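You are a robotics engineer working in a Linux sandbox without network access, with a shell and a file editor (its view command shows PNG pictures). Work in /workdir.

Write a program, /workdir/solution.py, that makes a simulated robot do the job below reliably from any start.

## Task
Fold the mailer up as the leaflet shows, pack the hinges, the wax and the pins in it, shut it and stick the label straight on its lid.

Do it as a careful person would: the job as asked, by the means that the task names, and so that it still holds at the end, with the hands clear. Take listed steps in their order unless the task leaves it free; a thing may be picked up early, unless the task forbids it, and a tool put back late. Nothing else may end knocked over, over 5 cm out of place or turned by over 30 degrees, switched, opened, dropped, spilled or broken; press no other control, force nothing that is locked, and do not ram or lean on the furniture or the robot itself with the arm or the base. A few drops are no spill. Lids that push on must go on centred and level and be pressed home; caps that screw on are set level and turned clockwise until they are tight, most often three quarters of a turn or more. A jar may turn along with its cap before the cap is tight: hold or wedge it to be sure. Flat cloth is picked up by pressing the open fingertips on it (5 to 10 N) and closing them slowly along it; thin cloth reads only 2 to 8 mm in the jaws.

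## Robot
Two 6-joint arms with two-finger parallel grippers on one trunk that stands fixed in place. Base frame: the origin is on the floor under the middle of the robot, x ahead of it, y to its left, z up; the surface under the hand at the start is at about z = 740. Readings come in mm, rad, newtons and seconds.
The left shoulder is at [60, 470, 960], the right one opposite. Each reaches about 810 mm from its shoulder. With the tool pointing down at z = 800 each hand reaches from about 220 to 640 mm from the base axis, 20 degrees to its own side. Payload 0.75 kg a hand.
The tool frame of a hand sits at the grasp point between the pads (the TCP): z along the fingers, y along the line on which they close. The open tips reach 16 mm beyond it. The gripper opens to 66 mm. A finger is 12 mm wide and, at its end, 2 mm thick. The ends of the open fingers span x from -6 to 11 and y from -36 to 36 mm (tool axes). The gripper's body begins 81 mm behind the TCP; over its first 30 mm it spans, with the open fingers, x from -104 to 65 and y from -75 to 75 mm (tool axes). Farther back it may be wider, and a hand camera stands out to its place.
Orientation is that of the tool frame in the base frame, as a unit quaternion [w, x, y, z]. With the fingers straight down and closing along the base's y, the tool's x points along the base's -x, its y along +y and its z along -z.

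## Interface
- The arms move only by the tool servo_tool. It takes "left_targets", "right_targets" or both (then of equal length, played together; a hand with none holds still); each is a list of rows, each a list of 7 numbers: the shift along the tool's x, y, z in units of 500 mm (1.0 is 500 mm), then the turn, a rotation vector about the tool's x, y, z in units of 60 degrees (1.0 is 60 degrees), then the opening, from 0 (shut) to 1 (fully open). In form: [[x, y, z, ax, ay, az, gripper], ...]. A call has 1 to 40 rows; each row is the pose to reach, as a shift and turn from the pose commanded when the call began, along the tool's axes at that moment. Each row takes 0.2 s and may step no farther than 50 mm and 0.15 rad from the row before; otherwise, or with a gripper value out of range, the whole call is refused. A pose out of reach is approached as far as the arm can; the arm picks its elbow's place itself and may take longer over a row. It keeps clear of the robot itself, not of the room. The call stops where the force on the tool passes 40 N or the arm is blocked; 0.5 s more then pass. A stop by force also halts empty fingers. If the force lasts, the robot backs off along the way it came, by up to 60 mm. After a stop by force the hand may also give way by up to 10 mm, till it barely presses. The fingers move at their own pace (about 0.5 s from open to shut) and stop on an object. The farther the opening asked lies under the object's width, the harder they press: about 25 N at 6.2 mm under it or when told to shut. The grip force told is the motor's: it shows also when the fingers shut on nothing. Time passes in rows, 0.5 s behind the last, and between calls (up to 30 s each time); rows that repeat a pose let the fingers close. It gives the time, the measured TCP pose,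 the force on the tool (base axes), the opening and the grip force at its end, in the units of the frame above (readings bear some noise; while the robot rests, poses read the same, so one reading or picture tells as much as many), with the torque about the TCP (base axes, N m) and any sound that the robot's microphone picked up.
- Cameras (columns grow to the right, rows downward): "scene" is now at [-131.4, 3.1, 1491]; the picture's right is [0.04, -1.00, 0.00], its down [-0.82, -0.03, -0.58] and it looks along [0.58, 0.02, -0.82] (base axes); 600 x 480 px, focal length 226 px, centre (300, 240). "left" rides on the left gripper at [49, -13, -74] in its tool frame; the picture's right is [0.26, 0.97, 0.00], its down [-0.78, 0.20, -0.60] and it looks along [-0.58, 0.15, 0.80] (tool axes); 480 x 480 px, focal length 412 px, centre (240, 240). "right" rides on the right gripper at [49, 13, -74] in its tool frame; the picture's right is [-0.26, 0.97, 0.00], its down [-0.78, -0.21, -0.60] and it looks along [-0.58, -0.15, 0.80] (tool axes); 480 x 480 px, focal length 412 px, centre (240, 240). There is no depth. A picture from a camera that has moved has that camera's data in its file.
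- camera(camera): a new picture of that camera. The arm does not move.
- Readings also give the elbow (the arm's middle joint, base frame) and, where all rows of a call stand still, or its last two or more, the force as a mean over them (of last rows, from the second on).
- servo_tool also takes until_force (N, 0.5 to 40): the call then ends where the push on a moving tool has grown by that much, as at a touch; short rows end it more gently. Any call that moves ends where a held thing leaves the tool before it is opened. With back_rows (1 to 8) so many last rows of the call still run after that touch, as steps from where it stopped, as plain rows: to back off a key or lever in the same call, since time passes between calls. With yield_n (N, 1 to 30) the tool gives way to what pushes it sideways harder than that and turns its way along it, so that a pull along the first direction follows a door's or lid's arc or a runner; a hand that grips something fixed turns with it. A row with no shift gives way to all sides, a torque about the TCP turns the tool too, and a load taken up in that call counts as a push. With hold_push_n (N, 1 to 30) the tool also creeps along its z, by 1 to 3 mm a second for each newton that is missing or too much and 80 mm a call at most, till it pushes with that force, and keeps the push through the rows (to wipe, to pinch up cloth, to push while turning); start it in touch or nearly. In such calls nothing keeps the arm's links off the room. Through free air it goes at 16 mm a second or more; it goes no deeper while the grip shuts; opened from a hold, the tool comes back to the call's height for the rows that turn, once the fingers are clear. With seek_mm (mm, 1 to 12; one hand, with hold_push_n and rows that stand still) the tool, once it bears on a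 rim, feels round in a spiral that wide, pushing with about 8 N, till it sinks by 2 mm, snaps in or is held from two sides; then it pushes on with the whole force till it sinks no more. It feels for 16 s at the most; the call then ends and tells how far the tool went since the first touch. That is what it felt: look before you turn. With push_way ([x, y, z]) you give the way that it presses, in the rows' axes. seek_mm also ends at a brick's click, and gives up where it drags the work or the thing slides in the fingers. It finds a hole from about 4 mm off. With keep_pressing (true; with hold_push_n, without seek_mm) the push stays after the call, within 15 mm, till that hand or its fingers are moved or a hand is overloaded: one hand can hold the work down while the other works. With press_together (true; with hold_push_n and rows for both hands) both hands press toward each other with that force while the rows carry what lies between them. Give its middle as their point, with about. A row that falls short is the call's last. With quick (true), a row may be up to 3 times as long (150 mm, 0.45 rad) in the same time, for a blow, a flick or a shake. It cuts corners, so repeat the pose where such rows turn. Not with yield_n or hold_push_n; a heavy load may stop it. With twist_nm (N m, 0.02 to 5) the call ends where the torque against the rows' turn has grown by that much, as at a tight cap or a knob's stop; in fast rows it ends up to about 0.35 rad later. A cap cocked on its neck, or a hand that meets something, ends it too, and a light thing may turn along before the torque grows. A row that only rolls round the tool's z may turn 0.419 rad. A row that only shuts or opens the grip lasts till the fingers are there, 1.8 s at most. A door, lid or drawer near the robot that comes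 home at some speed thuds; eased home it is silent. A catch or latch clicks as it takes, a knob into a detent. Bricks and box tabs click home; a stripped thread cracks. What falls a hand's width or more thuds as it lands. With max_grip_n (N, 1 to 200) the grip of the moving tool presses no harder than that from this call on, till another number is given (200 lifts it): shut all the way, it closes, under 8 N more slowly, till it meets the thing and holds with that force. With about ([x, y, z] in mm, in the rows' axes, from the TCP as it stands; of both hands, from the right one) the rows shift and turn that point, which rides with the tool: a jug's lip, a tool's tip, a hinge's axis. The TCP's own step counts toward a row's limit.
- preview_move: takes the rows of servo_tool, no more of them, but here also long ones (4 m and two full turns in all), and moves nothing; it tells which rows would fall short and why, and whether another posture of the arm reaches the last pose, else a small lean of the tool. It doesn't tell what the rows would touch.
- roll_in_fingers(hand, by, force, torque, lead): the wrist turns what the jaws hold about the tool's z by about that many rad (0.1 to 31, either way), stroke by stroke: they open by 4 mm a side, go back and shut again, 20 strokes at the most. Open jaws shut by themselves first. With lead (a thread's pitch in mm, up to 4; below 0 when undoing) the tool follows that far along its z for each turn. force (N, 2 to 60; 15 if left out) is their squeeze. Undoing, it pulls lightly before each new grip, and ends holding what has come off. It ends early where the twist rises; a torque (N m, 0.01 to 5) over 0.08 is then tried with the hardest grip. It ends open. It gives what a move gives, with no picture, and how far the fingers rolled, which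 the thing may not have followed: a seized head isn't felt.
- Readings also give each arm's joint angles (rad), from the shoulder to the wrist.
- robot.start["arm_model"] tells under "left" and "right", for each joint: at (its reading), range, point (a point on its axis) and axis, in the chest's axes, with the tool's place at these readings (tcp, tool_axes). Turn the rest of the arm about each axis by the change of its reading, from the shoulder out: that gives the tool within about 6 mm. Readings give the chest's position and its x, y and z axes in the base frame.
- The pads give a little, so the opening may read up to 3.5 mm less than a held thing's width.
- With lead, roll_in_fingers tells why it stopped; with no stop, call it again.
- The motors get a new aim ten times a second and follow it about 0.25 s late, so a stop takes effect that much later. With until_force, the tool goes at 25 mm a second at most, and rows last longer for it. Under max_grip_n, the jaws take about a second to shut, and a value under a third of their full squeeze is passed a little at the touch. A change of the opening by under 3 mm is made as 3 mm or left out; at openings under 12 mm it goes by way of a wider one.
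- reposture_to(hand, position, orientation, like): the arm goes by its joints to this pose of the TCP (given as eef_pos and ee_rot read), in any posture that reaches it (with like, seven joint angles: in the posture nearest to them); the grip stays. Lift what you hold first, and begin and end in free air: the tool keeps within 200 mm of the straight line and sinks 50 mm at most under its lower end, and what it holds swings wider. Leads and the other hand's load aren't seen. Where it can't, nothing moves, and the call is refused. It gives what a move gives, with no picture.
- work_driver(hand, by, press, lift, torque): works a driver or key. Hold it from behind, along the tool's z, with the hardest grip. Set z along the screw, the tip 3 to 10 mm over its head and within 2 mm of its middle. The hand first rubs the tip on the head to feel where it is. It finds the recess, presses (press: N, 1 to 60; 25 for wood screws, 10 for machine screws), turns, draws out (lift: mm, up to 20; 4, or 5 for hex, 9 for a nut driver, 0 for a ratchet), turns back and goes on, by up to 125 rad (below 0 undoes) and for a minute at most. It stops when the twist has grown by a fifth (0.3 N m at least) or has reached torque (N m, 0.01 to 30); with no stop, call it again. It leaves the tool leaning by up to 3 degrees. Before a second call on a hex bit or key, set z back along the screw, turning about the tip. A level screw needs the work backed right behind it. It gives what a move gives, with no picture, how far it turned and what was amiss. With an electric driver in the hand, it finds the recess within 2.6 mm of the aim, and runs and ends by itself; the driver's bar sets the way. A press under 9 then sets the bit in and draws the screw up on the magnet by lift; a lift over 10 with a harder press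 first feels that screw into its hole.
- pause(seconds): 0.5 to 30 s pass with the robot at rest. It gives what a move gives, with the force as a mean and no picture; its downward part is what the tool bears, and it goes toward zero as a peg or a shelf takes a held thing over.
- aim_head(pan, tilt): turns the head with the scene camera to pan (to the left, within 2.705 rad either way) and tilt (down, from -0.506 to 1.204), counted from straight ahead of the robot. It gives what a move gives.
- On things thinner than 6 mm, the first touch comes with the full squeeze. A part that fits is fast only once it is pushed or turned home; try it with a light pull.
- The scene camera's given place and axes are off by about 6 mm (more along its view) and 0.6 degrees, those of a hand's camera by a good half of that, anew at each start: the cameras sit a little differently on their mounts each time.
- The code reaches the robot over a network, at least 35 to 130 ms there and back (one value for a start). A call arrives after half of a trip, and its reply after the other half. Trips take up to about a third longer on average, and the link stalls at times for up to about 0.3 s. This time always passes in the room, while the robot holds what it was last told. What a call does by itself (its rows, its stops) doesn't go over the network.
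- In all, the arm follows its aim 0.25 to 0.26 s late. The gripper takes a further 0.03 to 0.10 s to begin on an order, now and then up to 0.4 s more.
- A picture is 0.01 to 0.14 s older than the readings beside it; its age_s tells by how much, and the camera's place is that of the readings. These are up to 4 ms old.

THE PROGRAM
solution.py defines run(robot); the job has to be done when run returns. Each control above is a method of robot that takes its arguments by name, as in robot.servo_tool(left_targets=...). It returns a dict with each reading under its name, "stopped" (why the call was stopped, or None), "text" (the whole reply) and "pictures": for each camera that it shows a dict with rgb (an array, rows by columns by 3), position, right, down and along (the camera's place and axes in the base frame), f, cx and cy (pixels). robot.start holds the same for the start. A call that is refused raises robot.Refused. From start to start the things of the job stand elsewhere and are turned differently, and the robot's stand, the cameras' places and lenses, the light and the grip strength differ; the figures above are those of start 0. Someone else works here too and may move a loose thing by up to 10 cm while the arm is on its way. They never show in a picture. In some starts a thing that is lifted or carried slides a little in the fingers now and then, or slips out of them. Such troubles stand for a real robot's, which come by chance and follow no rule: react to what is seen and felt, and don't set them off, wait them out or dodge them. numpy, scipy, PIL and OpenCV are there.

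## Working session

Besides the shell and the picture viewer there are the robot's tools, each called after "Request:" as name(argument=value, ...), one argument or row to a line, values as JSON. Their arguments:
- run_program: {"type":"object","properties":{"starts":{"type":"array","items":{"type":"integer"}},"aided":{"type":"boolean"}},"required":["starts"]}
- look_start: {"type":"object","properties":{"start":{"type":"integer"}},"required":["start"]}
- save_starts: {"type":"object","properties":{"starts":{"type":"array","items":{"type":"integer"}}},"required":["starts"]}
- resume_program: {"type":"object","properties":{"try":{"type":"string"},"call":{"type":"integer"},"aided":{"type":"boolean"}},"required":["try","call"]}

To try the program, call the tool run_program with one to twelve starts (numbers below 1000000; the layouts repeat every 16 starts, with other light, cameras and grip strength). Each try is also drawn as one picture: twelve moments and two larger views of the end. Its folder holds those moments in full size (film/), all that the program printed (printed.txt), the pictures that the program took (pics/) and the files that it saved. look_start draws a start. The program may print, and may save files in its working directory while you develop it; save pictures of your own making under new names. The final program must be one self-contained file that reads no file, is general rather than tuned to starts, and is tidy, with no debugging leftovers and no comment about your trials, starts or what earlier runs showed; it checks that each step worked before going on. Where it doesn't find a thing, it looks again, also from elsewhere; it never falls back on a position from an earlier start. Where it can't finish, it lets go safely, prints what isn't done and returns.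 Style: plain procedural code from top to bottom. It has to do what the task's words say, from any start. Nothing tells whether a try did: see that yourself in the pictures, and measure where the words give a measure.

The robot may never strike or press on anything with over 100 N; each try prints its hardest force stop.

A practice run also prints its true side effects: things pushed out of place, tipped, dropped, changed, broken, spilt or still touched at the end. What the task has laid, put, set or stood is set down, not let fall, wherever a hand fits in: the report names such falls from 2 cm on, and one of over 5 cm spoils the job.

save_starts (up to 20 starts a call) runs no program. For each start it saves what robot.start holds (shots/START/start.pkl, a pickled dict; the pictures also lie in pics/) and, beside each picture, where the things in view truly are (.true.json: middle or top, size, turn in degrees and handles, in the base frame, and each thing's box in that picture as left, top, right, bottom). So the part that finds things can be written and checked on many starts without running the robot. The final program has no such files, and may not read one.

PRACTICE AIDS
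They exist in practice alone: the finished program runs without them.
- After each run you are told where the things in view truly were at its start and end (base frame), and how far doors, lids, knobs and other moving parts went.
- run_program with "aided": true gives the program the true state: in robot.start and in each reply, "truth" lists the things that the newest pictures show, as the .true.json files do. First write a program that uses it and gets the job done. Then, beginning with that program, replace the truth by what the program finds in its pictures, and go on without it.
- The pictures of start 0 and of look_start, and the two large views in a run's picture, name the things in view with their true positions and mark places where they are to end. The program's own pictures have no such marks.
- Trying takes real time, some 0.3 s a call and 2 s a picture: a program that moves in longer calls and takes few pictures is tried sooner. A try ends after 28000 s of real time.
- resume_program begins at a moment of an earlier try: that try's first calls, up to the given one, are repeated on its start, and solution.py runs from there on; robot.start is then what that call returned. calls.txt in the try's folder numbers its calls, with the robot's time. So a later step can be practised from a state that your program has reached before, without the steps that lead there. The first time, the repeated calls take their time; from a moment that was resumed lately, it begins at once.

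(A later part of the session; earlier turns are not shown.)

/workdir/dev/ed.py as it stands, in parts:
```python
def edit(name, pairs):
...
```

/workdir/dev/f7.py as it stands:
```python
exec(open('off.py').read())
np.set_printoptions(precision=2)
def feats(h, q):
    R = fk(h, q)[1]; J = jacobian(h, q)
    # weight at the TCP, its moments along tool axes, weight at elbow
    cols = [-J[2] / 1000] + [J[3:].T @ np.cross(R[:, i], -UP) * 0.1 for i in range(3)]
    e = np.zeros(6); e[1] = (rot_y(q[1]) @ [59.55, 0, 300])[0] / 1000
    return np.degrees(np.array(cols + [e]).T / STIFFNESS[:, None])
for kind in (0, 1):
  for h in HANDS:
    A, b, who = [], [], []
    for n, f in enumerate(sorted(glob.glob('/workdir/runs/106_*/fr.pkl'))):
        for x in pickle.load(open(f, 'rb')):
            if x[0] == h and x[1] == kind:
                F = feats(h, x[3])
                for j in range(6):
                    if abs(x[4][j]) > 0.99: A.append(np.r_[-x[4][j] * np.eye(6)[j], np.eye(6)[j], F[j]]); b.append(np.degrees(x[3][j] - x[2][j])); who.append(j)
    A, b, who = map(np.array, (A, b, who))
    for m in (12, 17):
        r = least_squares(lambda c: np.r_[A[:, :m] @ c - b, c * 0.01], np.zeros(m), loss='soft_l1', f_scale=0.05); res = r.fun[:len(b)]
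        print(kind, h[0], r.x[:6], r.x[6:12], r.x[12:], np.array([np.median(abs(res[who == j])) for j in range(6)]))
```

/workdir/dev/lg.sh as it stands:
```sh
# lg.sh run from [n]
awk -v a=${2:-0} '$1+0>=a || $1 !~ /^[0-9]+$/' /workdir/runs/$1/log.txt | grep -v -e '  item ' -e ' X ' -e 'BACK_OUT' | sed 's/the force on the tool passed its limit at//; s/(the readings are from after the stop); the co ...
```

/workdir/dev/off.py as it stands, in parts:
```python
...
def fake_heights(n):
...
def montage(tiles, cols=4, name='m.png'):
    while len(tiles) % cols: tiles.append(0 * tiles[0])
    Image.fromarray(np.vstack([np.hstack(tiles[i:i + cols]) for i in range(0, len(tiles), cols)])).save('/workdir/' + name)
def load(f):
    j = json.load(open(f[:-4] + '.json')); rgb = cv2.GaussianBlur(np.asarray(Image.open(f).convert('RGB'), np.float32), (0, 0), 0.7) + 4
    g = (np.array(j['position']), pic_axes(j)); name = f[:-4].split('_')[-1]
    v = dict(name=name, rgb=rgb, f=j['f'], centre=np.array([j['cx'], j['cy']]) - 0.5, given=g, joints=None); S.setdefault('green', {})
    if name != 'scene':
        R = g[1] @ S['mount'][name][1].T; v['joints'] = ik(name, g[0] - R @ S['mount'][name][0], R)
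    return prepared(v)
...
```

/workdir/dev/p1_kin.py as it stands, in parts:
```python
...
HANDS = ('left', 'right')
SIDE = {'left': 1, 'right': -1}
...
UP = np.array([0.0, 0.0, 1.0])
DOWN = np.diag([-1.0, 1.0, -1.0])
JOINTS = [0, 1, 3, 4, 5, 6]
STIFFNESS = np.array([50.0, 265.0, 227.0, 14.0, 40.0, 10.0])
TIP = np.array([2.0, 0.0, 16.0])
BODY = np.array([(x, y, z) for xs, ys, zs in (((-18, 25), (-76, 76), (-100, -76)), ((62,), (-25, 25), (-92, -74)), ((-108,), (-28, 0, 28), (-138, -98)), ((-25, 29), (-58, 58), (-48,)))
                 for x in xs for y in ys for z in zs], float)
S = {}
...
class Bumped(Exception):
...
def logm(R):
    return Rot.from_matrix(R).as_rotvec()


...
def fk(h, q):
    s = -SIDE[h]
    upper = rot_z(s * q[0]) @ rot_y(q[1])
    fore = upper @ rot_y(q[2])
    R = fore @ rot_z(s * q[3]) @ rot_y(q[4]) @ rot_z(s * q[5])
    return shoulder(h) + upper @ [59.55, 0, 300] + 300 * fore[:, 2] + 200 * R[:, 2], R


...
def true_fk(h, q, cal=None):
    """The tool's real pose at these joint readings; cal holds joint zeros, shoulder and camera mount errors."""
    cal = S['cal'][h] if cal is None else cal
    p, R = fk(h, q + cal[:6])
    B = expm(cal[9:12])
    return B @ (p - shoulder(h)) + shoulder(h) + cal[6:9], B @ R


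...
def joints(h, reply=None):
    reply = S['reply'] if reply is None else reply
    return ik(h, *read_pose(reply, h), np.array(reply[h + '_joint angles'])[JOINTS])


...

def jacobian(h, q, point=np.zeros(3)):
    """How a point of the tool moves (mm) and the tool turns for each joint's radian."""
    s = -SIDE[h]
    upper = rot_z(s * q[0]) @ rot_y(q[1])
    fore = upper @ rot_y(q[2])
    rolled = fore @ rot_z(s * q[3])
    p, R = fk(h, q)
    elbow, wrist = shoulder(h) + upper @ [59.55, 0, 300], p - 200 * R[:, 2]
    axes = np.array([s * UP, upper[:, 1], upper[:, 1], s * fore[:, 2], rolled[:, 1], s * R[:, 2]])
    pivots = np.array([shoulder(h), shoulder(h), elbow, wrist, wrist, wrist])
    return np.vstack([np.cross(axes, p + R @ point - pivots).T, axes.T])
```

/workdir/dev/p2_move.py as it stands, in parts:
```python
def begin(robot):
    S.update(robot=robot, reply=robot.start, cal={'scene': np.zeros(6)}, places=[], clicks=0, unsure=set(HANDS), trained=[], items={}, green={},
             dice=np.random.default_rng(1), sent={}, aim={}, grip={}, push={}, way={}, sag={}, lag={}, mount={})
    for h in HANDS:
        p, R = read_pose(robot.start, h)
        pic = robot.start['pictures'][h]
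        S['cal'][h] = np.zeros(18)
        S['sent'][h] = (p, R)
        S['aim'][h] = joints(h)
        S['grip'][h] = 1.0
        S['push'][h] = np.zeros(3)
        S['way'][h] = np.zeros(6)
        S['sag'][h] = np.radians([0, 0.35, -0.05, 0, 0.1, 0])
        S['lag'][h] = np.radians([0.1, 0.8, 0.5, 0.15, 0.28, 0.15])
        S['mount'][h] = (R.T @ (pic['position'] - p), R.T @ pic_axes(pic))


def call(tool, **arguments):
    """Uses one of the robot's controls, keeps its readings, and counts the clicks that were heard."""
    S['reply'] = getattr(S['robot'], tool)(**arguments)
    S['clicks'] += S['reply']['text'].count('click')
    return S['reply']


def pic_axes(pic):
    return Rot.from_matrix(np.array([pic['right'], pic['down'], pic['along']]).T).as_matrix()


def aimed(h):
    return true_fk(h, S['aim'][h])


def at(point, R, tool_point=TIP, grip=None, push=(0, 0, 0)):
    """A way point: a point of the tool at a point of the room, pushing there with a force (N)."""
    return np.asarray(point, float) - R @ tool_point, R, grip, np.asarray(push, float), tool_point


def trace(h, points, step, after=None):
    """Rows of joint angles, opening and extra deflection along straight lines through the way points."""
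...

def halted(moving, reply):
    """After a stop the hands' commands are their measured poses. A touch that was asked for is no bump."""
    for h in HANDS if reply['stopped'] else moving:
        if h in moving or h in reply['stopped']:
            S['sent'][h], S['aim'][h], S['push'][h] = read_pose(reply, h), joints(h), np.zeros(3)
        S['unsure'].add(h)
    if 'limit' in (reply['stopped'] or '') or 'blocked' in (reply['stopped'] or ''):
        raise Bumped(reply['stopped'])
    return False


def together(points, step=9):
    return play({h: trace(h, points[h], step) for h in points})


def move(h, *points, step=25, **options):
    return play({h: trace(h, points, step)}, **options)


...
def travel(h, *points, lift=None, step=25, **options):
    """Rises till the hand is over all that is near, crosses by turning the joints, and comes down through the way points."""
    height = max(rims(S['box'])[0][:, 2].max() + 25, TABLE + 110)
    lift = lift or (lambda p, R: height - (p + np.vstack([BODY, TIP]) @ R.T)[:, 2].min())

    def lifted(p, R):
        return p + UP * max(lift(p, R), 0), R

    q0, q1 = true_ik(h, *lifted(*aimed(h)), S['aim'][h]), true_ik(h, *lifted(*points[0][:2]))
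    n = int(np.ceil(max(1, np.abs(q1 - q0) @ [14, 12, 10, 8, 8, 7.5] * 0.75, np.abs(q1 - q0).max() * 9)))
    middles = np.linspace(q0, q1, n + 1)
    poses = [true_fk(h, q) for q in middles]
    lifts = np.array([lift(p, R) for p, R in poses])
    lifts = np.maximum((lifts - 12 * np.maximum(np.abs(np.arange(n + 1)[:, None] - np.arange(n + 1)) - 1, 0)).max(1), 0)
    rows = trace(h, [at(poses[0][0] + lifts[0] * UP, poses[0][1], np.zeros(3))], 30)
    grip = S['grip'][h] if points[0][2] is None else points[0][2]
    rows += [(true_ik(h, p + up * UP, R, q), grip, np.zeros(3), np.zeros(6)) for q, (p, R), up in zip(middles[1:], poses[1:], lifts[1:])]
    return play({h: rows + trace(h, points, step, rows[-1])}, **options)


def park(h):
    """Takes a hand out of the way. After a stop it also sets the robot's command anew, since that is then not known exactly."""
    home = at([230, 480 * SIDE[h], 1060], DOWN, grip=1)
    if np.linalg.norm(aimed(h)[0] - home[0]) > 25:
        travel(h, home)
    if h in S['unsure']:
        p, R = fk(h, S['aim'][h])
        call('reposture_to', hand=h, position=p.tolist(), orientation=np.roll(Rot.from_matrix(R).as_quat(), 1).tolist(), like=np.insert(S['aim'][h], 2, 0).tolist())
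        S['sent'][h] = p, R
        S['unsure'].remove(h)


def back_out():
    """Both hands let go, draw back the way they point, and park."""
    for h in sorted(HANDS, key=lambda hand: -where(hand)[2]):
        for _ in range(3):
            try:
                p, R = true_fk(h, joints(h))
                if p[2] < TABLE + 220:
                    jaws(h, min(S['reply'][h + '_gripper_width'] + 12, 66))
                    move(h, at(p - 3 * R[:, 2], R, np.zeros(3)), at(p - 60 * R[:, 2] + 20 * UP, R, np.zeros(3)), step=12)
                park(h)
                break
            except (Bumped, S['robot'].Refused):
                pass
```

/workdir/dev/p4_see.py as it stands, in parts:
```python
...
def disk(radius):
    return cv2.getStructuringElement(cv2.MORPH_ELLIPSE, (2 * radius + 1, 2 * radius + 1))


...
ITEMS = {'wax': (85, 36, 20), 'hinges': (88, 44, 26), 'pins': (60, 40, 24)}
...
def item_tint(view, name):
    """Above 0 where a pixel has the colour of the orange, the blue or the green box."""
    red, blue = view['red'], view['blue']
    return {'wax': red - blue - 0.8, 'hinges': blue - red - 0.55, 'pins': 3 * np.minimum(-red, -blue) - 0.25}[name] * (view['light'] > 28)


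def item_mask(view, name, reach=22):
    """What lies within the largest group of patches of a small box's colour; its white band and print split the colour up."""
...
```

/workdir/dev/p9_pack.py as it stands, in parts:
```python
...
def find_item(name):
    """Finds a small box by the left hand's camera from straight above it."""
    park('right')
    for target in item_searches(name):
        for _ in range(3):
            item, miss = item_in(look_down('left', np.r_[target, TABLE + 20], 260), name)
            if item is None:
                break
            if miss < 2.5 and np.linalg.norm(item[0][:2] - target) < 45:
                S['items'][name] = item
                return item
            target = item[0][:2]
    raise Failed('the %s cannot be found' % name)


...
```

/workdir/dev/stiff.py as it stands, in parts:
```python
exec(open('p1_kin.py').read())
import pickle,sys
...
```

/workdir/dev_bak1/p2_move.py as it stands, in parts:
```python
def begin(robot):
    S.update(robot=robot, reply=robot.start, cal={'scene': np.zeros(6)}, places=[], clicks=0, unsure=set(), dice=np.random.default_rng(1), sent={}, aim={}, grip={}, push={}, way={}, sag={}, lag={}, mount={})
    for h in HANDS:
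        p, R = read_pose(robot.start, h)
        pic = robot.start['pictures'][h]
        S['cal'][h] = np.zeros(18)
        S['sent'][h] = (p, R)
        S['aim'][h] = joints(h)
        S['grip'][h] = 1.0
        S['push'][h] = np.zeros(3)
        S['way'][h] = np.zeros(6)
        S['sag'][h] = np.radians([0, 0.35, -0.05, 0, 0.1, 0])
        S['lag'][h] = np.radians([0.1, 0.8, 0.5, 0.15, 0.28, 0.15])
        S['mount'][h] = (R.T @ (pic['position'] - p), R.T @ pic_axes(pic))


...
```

```bash
cd /workdir; sh dev/lg.sh 101_start9 0 150 170; cat dev/off.py
```

```text
 0 CALIBRATE left t=0
 37 cal 0.51 [14, 0] [ 0. 0.1 -0.5 -0.3 1.5 -0.5] [-2. 1. 0.2] [-1.3 -3.2 4.3]
 37 CLEAR_TABLE t=77
 40 item? wax 2.5
 54 shift wax 0.23 0.26 [402. 640. 764.]
 64 grip l 35.3 10.5
 65 ! row 12 (left hand): the held thing left the tool; the commanded pose is now the measured one []
 73 shift pins 0.05 0.25 [402. 640. 768.]
 83 grip l 39.5 9.6
 94 CALIBRATE right t=152
 129 cal 0.50 [0, 0, 14, 0] [-0.3 -0.1 0.3 2. 0.8 -0.7] [ 0.6 -0.6 -0.1] [-0.7 3.9 -2.6]
 132 label [ 393.8 -206.9 -73.4] (array([-6.2, 3.1]), np.float64(0.6)) 9
 137 seen l [-7. 0.9 0.4] [0.9, 0.9] (417 105 42) 
 137 PINCH_UP ['tuck', 'front', 'inner-', 'inner+'] t=238
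 137 by left 0.82
 150 seen l [-7.8 1.1 0.4] [0.9, 0.8] (416 107 42) tuck:24 
 150 PINCH_UP ['front', 'inner-', 'inner+'] t=268
 153 route 18 [275. 60. -90.]
 153 slide ('left', -1, 4) 13/18 [320. 105. -52.5]
 158 ! row 3 (left hand): 40 N []
 168 UNSEEN l [ -95. -1. -115.5] [] (419 106 42) tuck:24 
 176 UNSEEN l [ -83. 7. -106.5] [] (419 106 42) tuck:24 
 183 seen l [-7.7 0.5 -0.3] [0.9, 0.9] (419 106 42) tuck:24 
 186 route 18 [275. 60. -90.]
 186 slide ('left', -1, 2) 9/18 [350. 105. -22.5]
 192 ! row 3 (left hand): 56 N []
 202 UNSEEN l [-65. -18. -88.5] [] (419 107 42) tuck:24 
 209 UNSEEN l [ -85. 10. -110.5] [] (419 107 42) tuck:24 
 216 seen l [-8.1 1. 0.3] [0.9, 0.9] (419 107 42) tuck:24 
 219 route 18 [275. 60. -90.]
 219 slide ('left', -1, 4) 13/18 [320. 105. -52.5]
 224 ! row 4 (left hand): 40 N []
 234 UNSEEN l [ -83. 37. -115.5] [] (423 104 39) tuck:24 
 242 UNSEEN l [-107. 45. -121.5] [] (423 104 39) tuck:24 
 249 seen l [-7.8 1.1 0.3] [0.9, 0.9] (423 104 39) tuck:24 
 252 route 18 [275. 60. -90.]
 252 slide ('right', -1, 0) 4/18 [410. 90. 15.]
 259 ! None ["right hand out of reach, approached as far as the arm can: row 7 (row 7: the arm would meet the robot's body; short by 12.0 mm and 0.07 rad)"]
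 259 end [-0. 0. -0.] [0. 0. 0.] [0. 0. 0.] [6.6, -2.6, 16.7]
 264 seen r [-7.5 2.4 0.3] [0.9, 1.0] (386 107 24) tuck?24 
 267 route 16 [275. 60. -90.]
 267 slide ('left', -1, 2) 7/16 [350. 105. -22.5]
 274 end [ 9.4 9.3 -1.1] [-0.1 -0.6 1.3] [-2.3 -3.3 -8. ] [-0.6, 8.5, 16.5]
 279 seen l [-7.5 1.7 -0.1] [0.8, 0.9] (365 85 -13) tuck:24 
 281 route 11 [275. 60. -90.]
 281 slide ('left', -1, 3) 11/11 [275. 60. -90.]
 287 end [14.5 21.5 -0.2] [0.9 1.1 7.4] [-0.3 -4. -8. ] [-13.8, 20.9, 25.6]
 292 seen l [-7.5 1.5 0.1] [0.8, 0.7] (315 56 -81) tuck:20 
 292 by left 0.66
 301 ! row 2 (left hand): 44 N []
 310 seen l [-6.7 1.7 0.4] [0.8, 0.9] (315 56 -81) tuck?20 i-:19 
 310 PINCH_UP ['front', 'inner+'] t=620
 313 route 3 [305. 60. -97.5]
 313 slide ('left', -1, 3) 3/3 [305. 60. -97.5]
 319 ! row 4 (left hand): 40 N []
 328 seen l [-7.5 1.7 -0.2] [0.9, 0.9] (318 57 -83) tuck:21 i-:19 
 331 route 2 [305. 60. -97.5]
 331 slide ('left', -1, 0) 2/2 [305. 60. -97.5]
 336 end [-8.8 -4.2 -1.5] [ 0.8 -0.5 -1.4] [ 5.2 2. -11.2] [-17.7, -2.0, 28.7]
 341 seen l [-6.9 1.4 0.3] [0.9, 0.9] (303 57 -99) tuck:21 i-:15 
 344 route 1 [305. 60. -97.5]
 344 slide ('left', 0, 0) 2/2 [305. 60. -97.5]
 351 end [-3. 0.1 -0.3] [ 0.7 -0.6 -1.7] [ 5.5 0.9 -11.2] [-11.0, 5.3, 23.5]
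 356 seen l [-7.2 1.2 -0.1] [0.9, 1.0] (313 58 -99) tuck:21 i-:16 
 356 by right 0.42
 375 seen l [-7.8 1. -0.1] [0.9, 0.9] (312 56 -99) tuck?21 i-:16 i+:19 
 375 PINCH_UP ['front'] t=769
 378 route 4 [ 365. 105. -120.]
 378 slide ('left', -1, 0) 4/4 [ 365. 105. -120.]
 384 end [-5.3 -3.7 -1.8] [ 0.4 -0.8 -2.7] [ 4.6 1.4 -9.6] [-15.2, -1.6, 25.7]
 389 seen l [-7. 1. -0.3] [0.9, 0.9] (355 101 -123) tuck?21 i-:15 i+:19 
 389 by left 0.43
 395 ! row 8 (left hand): 43 N []
 405 seen l [-6.7 0.4 -0.2] [0.9, 0.9] (355 101 -123) tuck?21 i-:15 i+:19 
 405 PINCH_UP ['front'] t=823
 405 by left 0.42
 413 ! row 12 (left hand): 40 N []
 422 seen l [-8.2 1.6 -0.4] [0.9, 0.9] (359 98 -123) front:9 tuck?21 i-:15 i+:19 
 422 PINCH_UP ['front'] t=852
 422 by left 0.41
 431 ! row 2 (left hand): 43 N []
 441 seen l [-7. 1.2 -0.6] [0.9, 0.9] (360 97 -123) front:26 tuck?21 i-:15 i+:19 
 441 FOLD_BACK ['back'] t=890
 444 route 15 [365. 120. -15.]
 444 slide ('left', 1, 2) 13/15 [365. 120. -30.]
 450 end [-18.1 -1. -1.1] [ 0.9 1. -4.3] [ -6.3 -4.9 -16. ] [6.6, 1.7, 12.7]
 455 seen l [-6.1 1.9 0.2] [0.8, 0.8] (347 112 -34) front:26 tuck:21 i-:10 i+:19 
 458 route 3 [365. 120. -15.]
 458 slide ('left', 1, 4) 3/3 [365. 120. -15.]
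 463 end [-10.6 7.8 -1.2] [ 1.6 0.7 -4.1] [ -8. -0.8 -16. ] [10.4, 3.3, 17.7]
 468 seen l [-6.2 2. -0.3] [0.8, 0.9] (323 125 -27) front:26 tuck:21 i-:11 i+:19 
 470 route 5 [365. 120. -15.]
 470 slide ('left', -1, 3) 2/5 [335. 120. -37.5]
 476 ! row 3 (left hand): 44 N []
 486 seen l [-6.8 1.9 0.4] [0.9, 0.9] (324 125 -28) front:26 tuck:20 i-:11 i+:19 
 489 route 5 [365. 120. -15.]
 489 slide ('left', -1, 4) 2/5 [335. 120. -37.5]
 495 ! row 3 (left hand): 41 N []
 505 seen l [-6.8 1.5 0.3] [0.9, 0.9] (327 128 -28) front:26 tuck:20 i-:11 i+:19 
 508 route 3 [365. 120. -15.]
 508 slide ('left', 1, 3) 3/3 [365. 120. -15.]
 514 end [ 0.7 20.1 -1. ] [ 4.3 -0.9 -4.3] [ -2.6 7.6 -16. ] [4.0, -11.1, 20.7]
 519 seen l [-6.8 1.6 -0.4] [0.9, 0.9] (362 146 -19) front:26 tuck:10 i-:11 i+:19 
 522 route 2 [365. 120. -15.]
 522 slide ('left', 0, 0) 2/2 [365. 120. -15.]
 527 end [ 3. 2.7 -0.9] [-0.2 0.3 0.7] [ 1.2 -3.8 -8. ] [-3.9, 10.1, 18.3]
 532 seen l [-7.4 2.1 -0.5] [0.9, 1.0] (371 124 -17) front:26 tuck:10 i-:11 i+?19 
 535 route 1 [365. 120. -15.]
 535 by left 0.91
 548 stroke 1N l e [-2 2 -8] F [-3 1 2] g 0 20 (372 126 -17) front:26 back:84 lid:31 tuck:21 i-?11 i+?19
 551 ! row 21 (left hand): 40 N []
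 565 seen l [-7.9 2.7 0.1] [0.8, 0.8] (370 115 -15) front:26 back:71 lid:-7 tuck:15 be-:-6 i-:11 be+?-6 i+?19 
 565 FOLD_FRONT ['front'] t=1178
 568 route 8 [455. 105. -67.5]
 568 slide ('left', -1, 1) 7/8 [440. 120. -60.]
 575 end [-17.5 -12.7 -1.3] [ 0.2 0.4 -2.4] [ 4. 0. -8.] [-15.8, 6.1, 18.6]
 580 seen l [-7.4 1.1 0.3] [0.8, 0.8] (423 114 -59) front:21 back:64 lid:-8 tuck:15 be-:-6 i-:11 be+:-6 i+:19 
 582 route 3 [455. 105. -67.5]
 582 slide ('left', -1, 0) 3/3 [455. 105. -67.5]
 588 ! row 5 (left hand): 40 N []
 597 seen l [-6.2 1. -0.3] [0.8, 0.9] (434 104 -60) front:21 back:64 lid:-8 tuck:15 be-:-6 i-:11 be+?-6 i+?19 
 597 by right 0.73
 609 ! row 20 (right hand): 42 N []
 622 UNSEEN l [-49.2 25. -28.3] [] (477 144 -47) front:32 back:64 lid:-8 tuck:15 be-:-6 i-:11 be+?-6 i+?19 
 629 seen l [-7.8 2.1 -0.3] [0.6, 0.9] (477 144 -47) front:32 back:64 lid:-8 tuck:15 be-:-6 i-:11 be+?-6 i+?19 
 629 FOLD_FRONT ['front'] t=1336
 631 route 3 [455. 105. -67.5]
 631 slide ('left', -1, 0) 3/3 [455. 105. -67.5]
 636 end [ 5.2 13.6 -0.7] [0.5 0.1 1.7] [ 8. 0.1 -16. ] [-4.5, -1.6, 17.4]
 641 seen l [-6.9 1.2 0.2] [0.8, 0.9] (483 135 -60) front:32 back:63 lid:-8 tuck:15 be-:-6 i-:9 be+:-6 i+:19 
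 644 route 3 [455. 105. -67.5]
 644 slide ('left', -1, 0) 3/3 [455. 105. -67.5]
 650 end [ 2.8 11.9 -1.5] [0.5 0.2 0.2] [ 0. -5.6 -11.2] [-2.2, 18.0, 30.2]
 655 seen l [-6.8 0.4 0.1] [0.7, 0.8] (468 121 -63) front:32 back:63 lid:-8 tuck:15 be-:-6 i-:9 be+:-6 i+?19 
 655 by right 0.70
 667 stroke 5N r e [ 11 -7 -23] F [ 7 -10 4] g 0 20 (489 130 -51) front:78 back:63 lid:-8 tuck?15 be-:-6 i-:9 be+:-6 i+?19
 676 seen l [-7.5 1.3 0. ] [0.6, 0.9] (488 130 -51) front:44 back:63 lid:-8 tuck:15 be-:-6 i-:9 be+:-6 i+:19 
 676 FOLD_FRONT ['front'] t=1462
 679 route 3 [455. 105. -67.5]
 679 slide ('left', -1, 0) 3/3 [455. 105. -67.5]
 685 end [-7.3 -1.8 -1.7] [ 1.4 -0.8 -2.8] [ 4.1 3.8 -11.2] [-13.5, -4.9, 27.4]
 690 seen l [-7.4 1.3 -0. ] [0.8, 0.9] (469 110 -64) front:44 back:63 lid:-8 tuck:15 be-:-6 i-:9 be+:-6 i+?19 
 690 by right 0.62
 703 stroke 5N r e [ 11 -8 -23] F [ 6 -11 4] g 0 20 (489 117 -52) front:78 back:63 lid:-8 tuck?15 be-:-6 i-:9 be+:-6 i+?19
 712 seen l [-7.8 4.4 0.4] [0.5, 0.8] (488 118 -52) front:45 back:63 lid:-8 tuck:15 be-:-6 i-:9 be+:-6 i+?19 
 712 FOLD_FRONT ['front'] t=1571
 715 route 3 [455. 105. -67.5]
 715 slide ('left', -1, 0) 3/3 [455. 105. -67.5]
 720 end [-5.9 -0.1 -1.8] [ 1.6 -1.1 -3.2] [ 4.1 3.8 -11.2] [-15.1, -4.5, 29.9]
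 725 seen l [-7.1 2. -0.2] [0.8, 0.8] (458 104 -67) front:44 back:63 lid:-8 tuck:15 be-:-6 i-:9 be+?-6 i+?19 
import pickle, sys, time, json, glob
exec(open('/workdir/solution.py').read())
from PIL import Image
class Fake:
    Refused = KeyboardInterrupt
    def __init__(s, n): s.start = pickle.load(open(f'/workdir/shots/{n}/start.pkl', 'rb')); s.pics = s.start['pictures']
    def camera(s, camera): return dict(s.start, pictures=s.pics)
def true_things(n): return {t['name']: t for c in ('left', 'right', 'scene') for t in json.load(open(f'/workdir/shots/{n}/pics/000_{c}.true.json'))['things']}
def fake_heights(n):
    begin(Fake(n)); T = S['T'] = true_things(n); m = T['mailer']
    S['box'] = dict({k: 0.0 for k in PANELS}, x=m['centre'][0], y=m['centre'][1], yaw=np.radians(m['yaw']))
    view = look('scene'); map_things(view); H = np.zeros(MAP_X.shape, np.float32)
    def put(c, size, yaw, h):
        P = np.array([(a * size[0] / 2, b * size[1] / 2, 0) for a, b in ((1, 1), (1, -1), (-1, -1), (-1, 1))]) @ rot_z(np.radians(yaw)).T + [c[0], c[1], 0]
        cv2.fillPoly(H, [np.round(cells(P)).astype(np.int32)], h)
    table, card = table_and_card(view)
    for k in ('hinges', 'wax', 'pins'): put(T[k]['centre'], T[k]['size'], T[k]['yaw'], T[k]['size'][2])
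    L = T['label']; d = rot_z(np.radians(L['yaw']))[:, 1]
    put(L['centre'] + 48 * d, (120, 118), L['yaw'], 76); put(L['centre'], (90, 70), L['yaw'], 76)
    white = cv2.morphologyEx(((from_above(view, view['light']) > 140) & ~table & ~card & (MAP_X > 560) & (H == 0) & (np.abs(MAP_Y - 100) < 420)).astype(np.uint8), cv2.MORPH_OPEN, np.ones((3, 3)))
    k, lab, st, _ = cv2.connectedComponentsWithStats(white)
    for i in range(1, k):
        if st[i, 4] > 600:
            hull = cv2.convexHull(np.argwhere(lab == i)[:, ::-1].astype(np.int32)); cv2.fillPoly(H, [hull], 300)
            x0 = MAP_X[lab == i].min()
            if x0 < 800: H[(MAP_X > x0 + 10) & (MAP_Y > -50) & (MAP_Y < 300)] = 300
    S['heights'] = cv2.dilate(H, disk(2))
    return view
def draw(im, box, col):
    for k, sh in SHAPES.items():
        R, p = placed(k, box); cv2.polylines(im, [np.round(cells(np.c_[sh, np.zeros(len(sh))] @ R.T + p)).astype(np.int32)], True, col, 1)
def montage(tiles, cols=4, name='m.png'):
    while len(tiles) % cols: tiles.append(0 * tiles[0])
    Image.fromarray(np.vstack([np.hstack(tiles[i:i + cols]) for i in range(0, len(tiles), cols)])).save('/workdir/' + name)
def load(f):
    j = json.load(open(f[:-4] + '.json')); rgb = cv2.GaussianBlur(np.asarray(Image.open(f).convert('RGB'), np.float32), (0, 0), 0.7) + 4
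    g = (np.array(j['position']), pic_axes(j)); name = f[:-4].split('_')[-1]
    v = dict(name=name, rgb=rgb, f=j['f'], centre=np.array([j['cx'], j['cy']]) - 0.5, given=g, joints=None); S.setdefault('green', {})
    if name != 'scene':
        R = g[1] @ S['mount'][name][1].T; v['joints'] = ik(name, g[0] - R @ S['mount'][name][0], R)
    return prepared(v)
def overlay(v, box, col=(255, 0, 0), im=None):
    im = np.ascontiguousarray(v['rgb'].clip(0, 255).astype(np.uint8)) if im is None else im
    for k, sh in SHAPES.items():
        R, p = placed(k, box); cv2.polylines(im, [np.round(project(v, np.c_[sh, np.zeros(len(sh))] @ R.T + p).clip(-3000, 3000) * 16).astype(np.int32)], True, col, 1, cv2.LINE_AA, 4)
    return im
class NoRobot: start = None; Refused = KeyboardInterrupt
def log(*a): print(*a)
```

```bash
cd /workdir/dev; python f7.py; grep -n "until_force\|'sag'\|'lag'" p*.py | cut -c1-160; cat ed.py
```

```text
0 l [0.13 0.66 0.4  0.2  0.14 0.2 ] [ 0.06  1.02  0.43  0.05 -0.08  0.02] [] [0.06 0.11 0.16 0.16 0.13 0.16]
0 l [0.13 0.76 0.39 0.16 0.14 0.2 ] [ 0.06  0.18  0.25  0.02 -0.04  0.  ] [ 2.63 -0.31 -0.07 -4.33 15.34] [0.06 0.09 0.15 0.12 0.14 0.12]
0 r [0.09 0.49 0.39 0.22 0.17 0.17] [ 0.04  0.74  0.38 -0.07  0.05 -0.01] [] [0.08 0.18 0.13 0.14 0.13 0.13]
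0 r [0.09 0.7  0.38 0.09 0.15 0.15] [ 0.04  0.24  0.26  0.02  0.09 -0.  ] [ 1.94 -0.16  0.01 -2.44 13.28] [0.08 0.13 0.13 0.08 0.1  0.13]
1 l [0.15 0.74 0.49 0.19 0.21 0.16] [ 0.05  1.04  0.44  0.01 -0.12  0.04] [] [0.08 0.19 0.14 0.17 0.13 0.15]
1 l [0.15 0.77 0.49 0.17 0.2  0.16] [ 0.05  0.3   0.11 -0.02 -0.09  0.03] [ 4.75 -0.08  0.01 -8.52  8.18] [0.08 0.11 0.14 0.12 0.13 0.16]
1 r [0.15 0.84 0.42 0.21 0.14 0.16] [ 0.01  0.91  0.49 -0.06 -0.03 -0.01] [] [0.06 0.22 0.11 0.16 0.1  0.11]
1 r [0.15 0.71 0.42 0.19 0.14 0.15] [ 0.01  0.3   0.29 -0.04 -0.01 -0.  ] [ 2.95 -0.13  0.02 -5.   10.64] [0.06 0.16 0.11 0.09 0.1  0.11]
p2_move.py:14:        S['sag'][h] = np.radians([0, 0.35, -0.05, 0, 0.1, 0])
p2_move.py:15:        S['lag'][h] = np.radians([0.1, 0.8, 0.5, 0.15, 0.28, 0.15])
p2_move.py:62:        p, R = fk(h, q + way * S['lag'][h] - S['sag'][h] + deflection)
p2_move.py:108:    goal, sag = S['aim'][h], S['sag'][h]
p2_move.py:114:        S['sag'][h] = S['sag'][h] + np.clip(q - goal, -0.02, 0.02) * short
p2_move.py:117:    S['sag'][h] = sag
p8_fold.py:51:        friction, push = 1000 * np.linalg.solve(jacobian(h, q1).T, STIFFNESS * S['lag'][h] * np.sign(q1 - q0))[:3], 8 * pull / max(np.linalg.norm(
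p8_fold.py:129:    foot, spin, sag = p + R0 @ tip, logm(R0.T @ R1) / 38, S['sag'][h]
p8_fold.py:138:    S['sag'][h] = sag + (joints(h) - S['aim'][h]) * [0, 0, 0, 1, 0, 0]
p8_fold.py:148:    S['sag'][h] = sag
def edit(name, pairs):
    s = open('/workdir/dev/' + name).read()
    for a, b in pairs:
        if isinstance(a, tuple):
            i = s.index(a[0]); j = s.index(a[1], i) if a[1] else len(s); s = s[:i] + b + s[j:]
        else:
            assert a in s, (name, a); s = s.replace(a, b)
    open('/workdir/dev/' + name, 'w').write(s)
```

```bash
cd /workdir/dev; : > t1.py; cat > e1.py <<'EOF'
from ed import edit
edit('p1_kin.py', [("STIFFNESS = np.array([50.0, 265.0, 227.0, 14.0, 40.0, 10.0])\n", "STIFFNESS = np.array([50.0, 265.0, 227.0, 14.0, 40.0, 10.0])\nLAG = np.radians([0.14, 0.75, 0.44, 0.18, 0.18, 0.16])\n"),
("def jacobian(", '''def sag(q):
    """How far the arm's own weight bends its joints."""
    elbow, forearm = 0.06 * np.cos(q[1]) + 0.3 * np.sin(q[1]), 0.3 * np.sin(q[1] + q[2])
    return np.array([0.04, 1.25 + 15 * elbow + 3 * forearm, 0.87 + 3 * forearm, 0, 0, 0]) / STIFFNESS


def jacobian(''')])
edit('p2_move.py', [("sag={}, lag={}, mount={}", "trim={}, mount={}"),
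("unsure=set(HANDS)", "unsure=set()"),
(("        S['sent'][h] = (p, R)\n        S['aim'][h] = joints(h)\n", "        S['mount'][h]"), "        S['grip'][h], S['way'][h], S['trim'][h] = 1.0, np.zeros(6), np.zeros(6)\n"),
("R.T @ pic_axes(pic))\n", "R.T @ pic_axes(pic))\n        take_stock(h)\n\n\ndef take_stock(h):\n    \"\"\"At the start and after a stop, a hand's command is known only roughly, from where the hand is.\"\"\"\n    S['aim'][h], S['push'][h] = joints(h), np.zeros(3)\n    S['sent'][h] = fk(h, S['aim'][h] - 0.75 * sag(S['aim'][h]))\n    S['unsure'].add(h)\n\n\n"
 "def set_anew(h):\n    \"\"\"In free air: gives the robot a command that is known exactly.\"\"\"\n    q = S['aim'][h] - sag(S['aim'][h])\n    p, R = S['sent'][h] = fk(h, q)\n"
 "    call('reposture_to', hand=h, position=p.tolist(), orientation=np.roll(Rot.from_matrix(R).as_quat(), 1).tolist(), like=np.insert(q, 2, 0).tolist())\n    S['unsure'].remove(h)\n"),
("way * S['lag'][h] - S['sag'][h] + deflection", "way * LAG - sag(q) + S['trim'][h] + deflection"),
(("def halted(", "def together"), '''def halted(moving, reply):
    """A hand that lost what it held or fell short can go on; a stop by force is a bump."""
    stop = reply['stopped'] or ''
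    for h in HANDS:
        if h in moving or h in stop:
            take_stock(h)
        elif stop:
            S['unsure'].add(h)
    if 'limit' in stop or 'blocked' in stop:
        raise Bumped(stop)
    return False


'''),
("goal, sag = S['aim'][h], S['sag'][h]", "goal = S['aim'][h]"),
("S['sag'][h] = S['sag'][h] + np.clip(q - goal, -0.02, 0.02) * short", "S['trim'][h] = S['trim'][h] + np.clip(goal - q, -0.02, 0.02) * short"),
("    S['sag'][h] = sag\n", "    S['trim'][h] = np.zeros(6)\n"),
("    rows = trace(h, [at(poses[0][0] + lifts[0] * UP, poses[0][1], np.zeros(3))], 30)\n", "    clear = at(poses[0][0] + lifts[0] * UP, poses[0][1], np.zeros(3))\n    if h in S['unsure']:\n        move(h, clear)\n        set_anew(h)\n    rows = trace(h, [clear], 30)\n"),
(("def park(h):", "def back_out"), '''def park(h):
    home = at([230, 480 * SIDE[h], 1060], DOWN, grip=1)
    if np.linalg.norm(aimed(h)[0] - home[0]) > 25:
        travel(h, home)


'''),
("                p, R = true_fk(h, joints(h))\n                if p[2]", "                p, R = true_fk(h, joints(h))\n                S['trim'][h] = np.zeros(6)\n                if p[2]"),
])
edit('p8_fold.py', [("STIFFNESS * S['lag'][h] *", "STIFFNESS * LAG *"),
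("foot, spin, sag = p + R0 @ tip, logm(R0.T @ R1) / 38, S['sag'][h]", "foot, spin = p + R0 @ tip, logm(R0.T @ R1) / 38"),
("S['sag'][h] = sag + (joints(h) - S['aim'][h]) * [0, 0, 0, 1, 0, 0]", "S['trim'][h] = (S['aim'][h] - joints(h)) * [0, 0, 0, 1, 0, 0]"),
("    S['sag'][h] = sag\n", "    S['trim'][h] = np.zeros(6)\n"),
])
edit('p9_pack.py', [("miss < 2.5", "miss < 4.5")])
EOF
python e1.py; sh mk.sh; sh lg.sh 101_start4 0 60 170; ls ../runs/101_start4/pics | head -80 | tr '\n' ' '; cat sim.py
```

```text
 0 CALIBRATE left t=0
 35 cal 0.49 [9, 0] [ 0.2 0.3 -0.4 0.5 -0.6 5.7] [-1.3 -0.6 0.7] [ 0.6 -1.4 -1.6]
 35 CLEAR_TABLE t=75
 38 item? wax 3.8
 40 item? wax 11.0
 42 item? wax 8.2
 44 item? wax inf
 46 item? wax inf
 48 item? wax inf
 50 item? wax 10.4
 52 item? wax 11.1
 54 item? wax 8.5
 56 item? wax 32.3
 58 item? wax 29.2
 60 item? wax 7.9
 62 item? wax inf
 64 item? wax 17.8
 66 item? wax 15.8
 68 item? wax inf
 70 item? wax 10.5
 72 item? wax 8.6
 74 item? wax 10.9
 76 item? wax inf
 78 item? wax 28.1
 80 item? wax 11.9
 82 item? wax 8.9
 84 item? wax 10.2
 86 item? wax 7.9
 88 item? wax 18.3
 90 item? wax inf
 92 item? wax inf
 94 item? wax inf
 98 END t=159 (399 -9 -4) ('label', array([ 8.6, -222.9, 75. ]), -109, 0)
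000_left.json 000_left.png 000_right.json 000_right.png 000_scene.json 000_scene.png 005_scene.json 005_scene.png 008_left.json 008_left.png 011_left.json 011_left.png 014_left.json 014_left.png 016_left.json 016_left.png 019_left.json 019_left.png 022_left.json 022_left.png 025_left.json 025_left.png 028_left.json 028_left.png 030_left.json 030_left.png 033_left.json 033_left.png 037_left.json 037_left.png 040_left.json 040_left.png 042_left.json 042_left.png 045_left.json 045_left.png 049_scene.json 049_scene.png 050_scene.json 050_scene.png 053_left.json 053_left.png 055_left.json 055_left.png 057_left.json 057_left.png 060_left.json 060_left.png 062_left.json 062_left.png 065_left.json 065_left.png 067_left.json 067_left.png 069_left.json 069_left.png 072_left.json 072_left.png 074_left.json 074_left.png 076_left.json 076_left.png 078_left.json 078_left.png 081_left.json 081_left.png 083_left.json 083_left.png 085_left.json 085_left.png 088_left.json 088_left.png 090_left.json 090_left.png 092_left.json 092_left.png 094_left.json 094_left.png 097_left.json 097_left.png import sys, time, pickle, json, glob
src = ''.join(open(f).read() for f in sorted(glob.glob('/workdir/dev/p[0-9]*_*.py'), key=lambda f: f.split('/')[-1].replace('_', '0 ') ))
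off = open('/workdir/dev/off.py').read().replace("exec(open('/workdir/solution.py').read())", '')
exec(src); exec(off)
np.set_printoptions(precision=0, suppress=True)
real_map, real_look = map_things, look
for n in map(int, sys.argv[1:] or range(16)):
    t0 = time.time(); map_things, look = real_map, real_look
    fake_heights(n); T = S['T']; H = S['heights']
    S['heights'] = H * ((H > 40) | (MAP_Y > 470)); S['bulk'] = np.maximum(S['heights'], cv2.dilate(S['heights'] * (S['heights'] > 40), disk(5)))
    out = []; S['trained'] = ['left']
    def nop(*a, **k): return True
    for f in 'park look map_things locate move travel settle wait press_on lift_off stroke firmly together find_item peel_label lay_label back_out'.split(): globals()[f] = nop
    S['reply'] = dict(S['reply'], left_gripper_force=9, right_gripper_force=9)
    def jaws(*a): S['clicks'] += 2; return 0
    if 'rc' not in globals(): rc, rp = choose, plan_slide
    def choose(job):
        r = rc(job); out.append('%s%s%.0f' % (sys._getframe(1 + (sys._getframe(1).f_code.co_name == 'take_up')).f_code.co_name.replace('fold_', '')[:3], r[0][0].upper(), 10 * job_strain(job, here())[0])); return r
    def plan_slide(path, f):
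        r = rp(path, f); out.append('%s%s(%.0f,%.0f,%.0f)' % (r[0][0][0], '>' if len(r[1]) == len(path) else '~', *(path[len(r[1]) - 1] * [1, 1, 57.3]))); return r
    try:
        nv = len(blank_views('right')[0]); out.append('v%d/%d' % (len(blank_views('left')[0]), nv))
        if nv < 100: bring([middle_job()], [[pinch_ways(flap)] for flap in ('tuck', 'front')]); out.append('v%d' % len(blank_views('right')[0]))
        S['trained'].append('right'); S['label'] = np.r_[T['label']['centre'][:2], np.radians(T['label']['yaw'])]; S['label_grips'] = label_grips()
        lift_flaps('tuck', 'front', 'inner-', 'inner+')
        fold_back(0); fold_front(0)
        work('ear', lambda: under(65, 'back ear-', 'front ear-', 'back ear+', 'front ear+'), fold_ear, 10)
        square_up(0); work('roll', unrolled, roll_side, 7)
        bring([pack_job()], [wing_job('-'), wing_job('+'), tuck_job(), shut_job(), label_job()]); out.append('pack')
        work('wing', lambda: under(79, 'wing-', 'wing+'), fold_wing, 6)
        fold_tuck(0); tuck_in(0); press_lid(); out.append('lab%.0f' % (10 * job_strain(label_job(), here())[0])); choose([rub_ways(), lid_holds()])
    except Failed as e: out.append('FAILED %s' % e)
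    print(n, '%.0fs' % (time.time() - t0), sum('(' in o for o in out), ' '.join(out), flush=True)
```

```bash
cd /workdir; cat > dev/i4.py <<'EOF'
exec(open('/workdir/dev/off.py').read())
begin.__globals__['take_stock'] = take_stock
fake_heights(4); S['green'] = {}
tiles = []
for n in ('040', '042', '045', '057', '060', '033'):
    v = load('/workdir/runs/101_start4/pics/%s_left.png' % n)
    im = v['rgb'].clip(0, 255).astype(np.uint8).copy(); m = item_mask(v, 'wax')
    cv2.drawContours(im, cv2.findContours(m, cv2.RETR_LIST, cv2.CHAIN_APPROX_NONE)[0], -1, (255, 0, 255), 1)
    t = (item_tint(v, 'wax') > 0).astype(np.uint8); cv2.drawContours(im, cv2.findContours(t, cv2.RETR_LIST, cv2.CHAIN_APPROX_NONE)[0], -1, (0, 255, 255), 1)
    tiles.append(im); print(S['green'], np.percentile((v['red'] - v['blue'])[t > 0], [5, 25, 50, 75, 95]).round(2).tolist() if t.any() else '')
montage(tiles, 3)
EOF
python dev/i4.py
```

```text
{'left': array([-0.1, -0.1], dtype=float32)} [0.81, 0.82, 0.83, 0.84, 0.88]
{'left': array([-0.1, -0.1], dtype=float32)} [0.8, 0.81, 0.82, 0.87, 0.99]
{'left': array([-0.1, -0.1], dtype=float32)} [0.81, 0.82, 0.84, 0.86, 0.92]
{'left': array([-0.1, -0.1], dtype=float32)} [0.82, 0.86, 0.88, 0.91, 0.99]
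{'left': array([-0.1, -0.1], dtype=float32)} 
{'left': array([-0.1, -0.1], dtype=float32)} [0.81, 0.81, 0.81, 0.81, 0.81]
```

View /workdir/m.png

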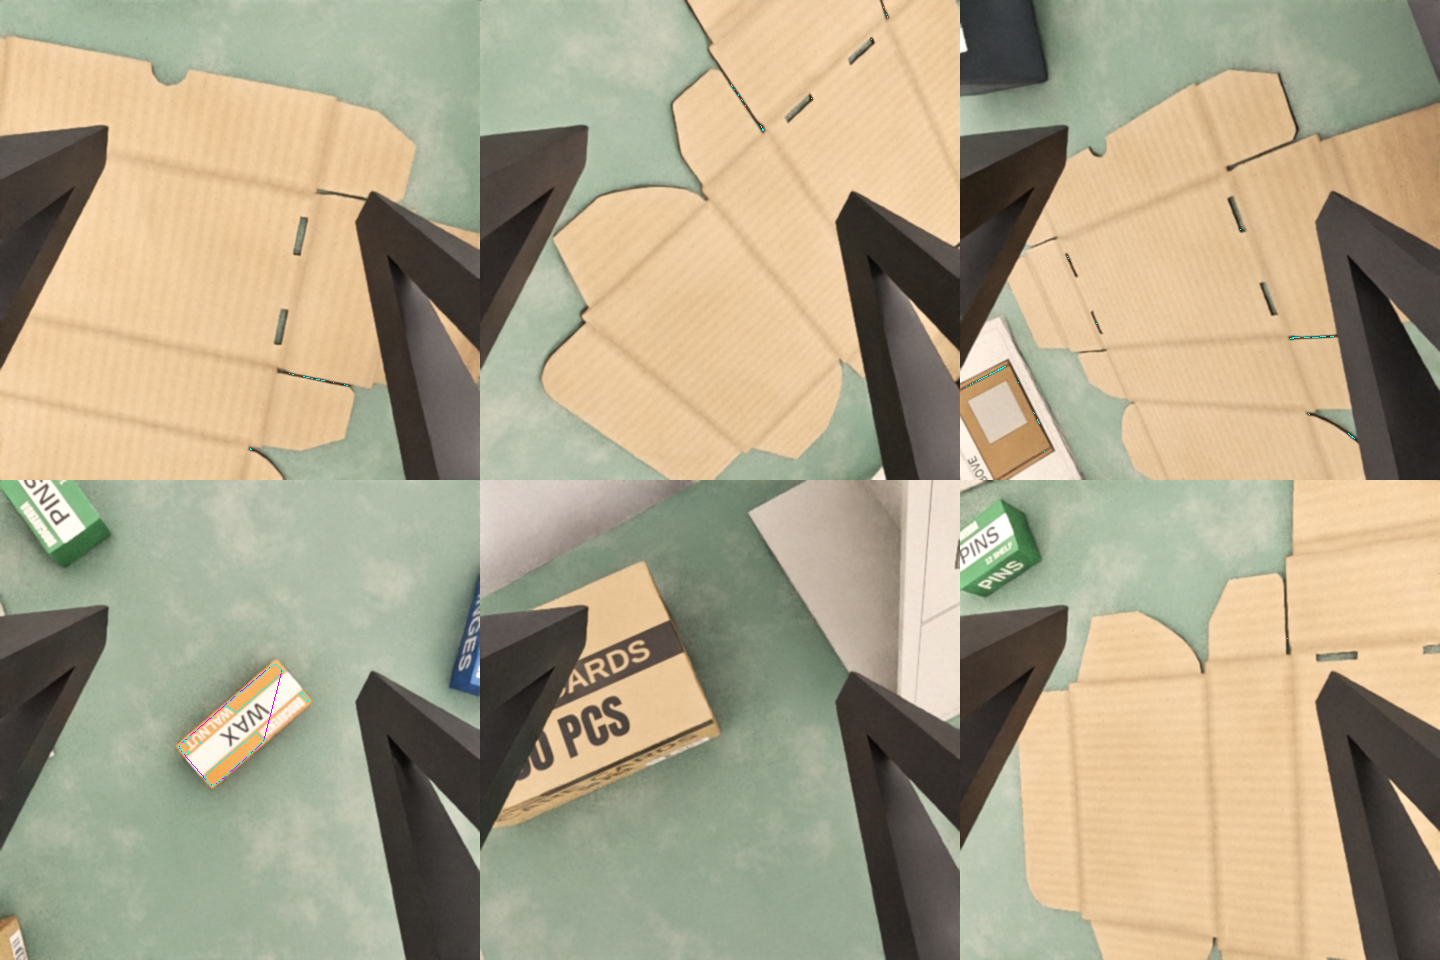

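```bash
cd /workdir; cat > dev/i5.py <<'EOF'
exec(open('/workdir/dev/off.py').read())
np.set_printoptions(precision=2)
for run in sorted(glob.glob('/workdir/runs/101_*') + glob.glob('/workdir/runs/098_*') + glob.glob('/workdir/runs/100_*')):
    fake_heights(4); S['green'] = {}
    fs = sorted(glob.glob(run + '/pics/*_left.png'))
    card = []
    for f in fs[1:10]:
        v = load(f); m = (v['brown'] > 0.55) & (v['light'] > 70); card.append([np.median(v['red'][m]), np.median(v['blue'][m]), np.median(v['light'][m])])
    card = np.median(card, 0); out = []
    best = {k: (0, None) for k in ITEMS}
    for f in fs[12:32]:
        v = load(f); c = (slice(150, 330), slice(150, 330))
        for k, m in (('wax', v['red'] - v['blue'] > 1.45 * (card[0] - card[1])), ('hinges', v['blue'] - v['red'] > 0.4), ('pins', np.minimum(-v['red'], -v['blue']) > 0.08)):
            m = cv2.erode((m & (v['light'] > 28)).astype(np.uint8), disk(1))[c] > 0
            if m.sum() > best[k][0]: best[k] = (m.sum(), np.array([np.median(v[x][c][m]) for x in ('red', 'blue', 'light')]))
    print(run[-11:], S['green']['left'], card, *['%s %d %s' % (k, *best[k]) for k in best])
EOF
python dev/i5.py
```

```text
/098_start0 [-0.22 -0.1 ] [  0.37  -0.18 138.56] wax 3297 [  0.69  -0.53 133.12] hinges 3538 [ -0.3    0.62 102.57] pins 3214 [-0.3  -0.25 90.  ]
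098_start11 [-0.21 -0.05] [  0.35  -0.17 155.07] wax 0 None hinges 0 None pins 0 None
/098_start2 [-0.1  -0.16] [  0.36  -0.16 143.13] wax 3260 [  0.64  -0.51 139.31] hinges 3448 [ -0.28   0.61 102.64] pins 3055 [-0.32 -0.26 91.8 ]
/098_start8 [-0.14 -0.11] [  0.34  -0.17 144.91] wax 0 None hinges 0 None pins 0 None
/100_start0 [-0.23 -0.09] [  0.38  -0.17 135.  ] wax 1884 [  0.69  -0.54 135.41] hinges 3715 [ -0.27   0.59 109.47] pins 2329 [-0.32 -0.26 76.2 ]
100_start13 [-0.19 -0.14] [  0.36  -0.17 135.02] wax 1722 [  0.66  -0.5  132.12] hinges 6044 [ -0.29   0.62 100.31] pins 2516 [-0.33 -0.27 95.69]
/100_start2 [-0.1  -0.17] [  0.37  -0.17 136.49] wax 3958 [  0.72  -0.54 123.01] hinges 3706 [-0.26  0.61 93.56] pins 3324 [-0.31 -0.26 78.6 ]
/100_start7 [-0.23 -0.03] [  0.34  -0.14 167.89] wax 2248 [  0.59  -0.49 145.69] hinges 3005 [ -0.26   0.49 125.61] pins 0 None
/101_start0 [-0.19 -0.09] [  0.38  -0.17 134.95] wax 3214 [  0.67  -0.5  123.93] hinges 4127 [-0.32  0.63 96.59] pins 2314 [-0.31 -0.26 97.77]
101_start13 [-0.19 -0.15] [  0.36  -0.17 134.64] wax 4909 [  0.75  -0.6  115.5 ] hinges 6293 [ -0.29   0.62 105.88] pins 5531 [-0.37 -0.28 78.31]
/101_start2 [-0.09 -0.16] [  0.37  -0.17 136.54] wax 3906 [  0.72  -0.55 111.53] hinges 3599 [-0.25  0.61 99.02] pins 3131 [-0.4  -0.31 81.4 ]
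/101_start4 [-0.09 -0.13] [  0.25  -0.11 187.49] wax 2529 [  0.42  -0.44 174.95] hinges 2924 [ -0.25   0.41 152.76] pins 0 None
/101_start7 [-0.22 -0.03] [  0.34  -0.14 168.02] wax 2654 [  0.58  -0.45 145.25] hinges 3054 [ -0.27   0.5  124.81] pins 2169 [ -0.32  -0.24 112.79]
/101_start9 [-0.17 -0.15] [  0.35  -0.16 155.71] wax 3274 [  0.57  -0.49 137.21] hinges 3516 [ -0.26   0.58 119.31] pins 3198 [-0.36 -0.28 90.4 ]
```

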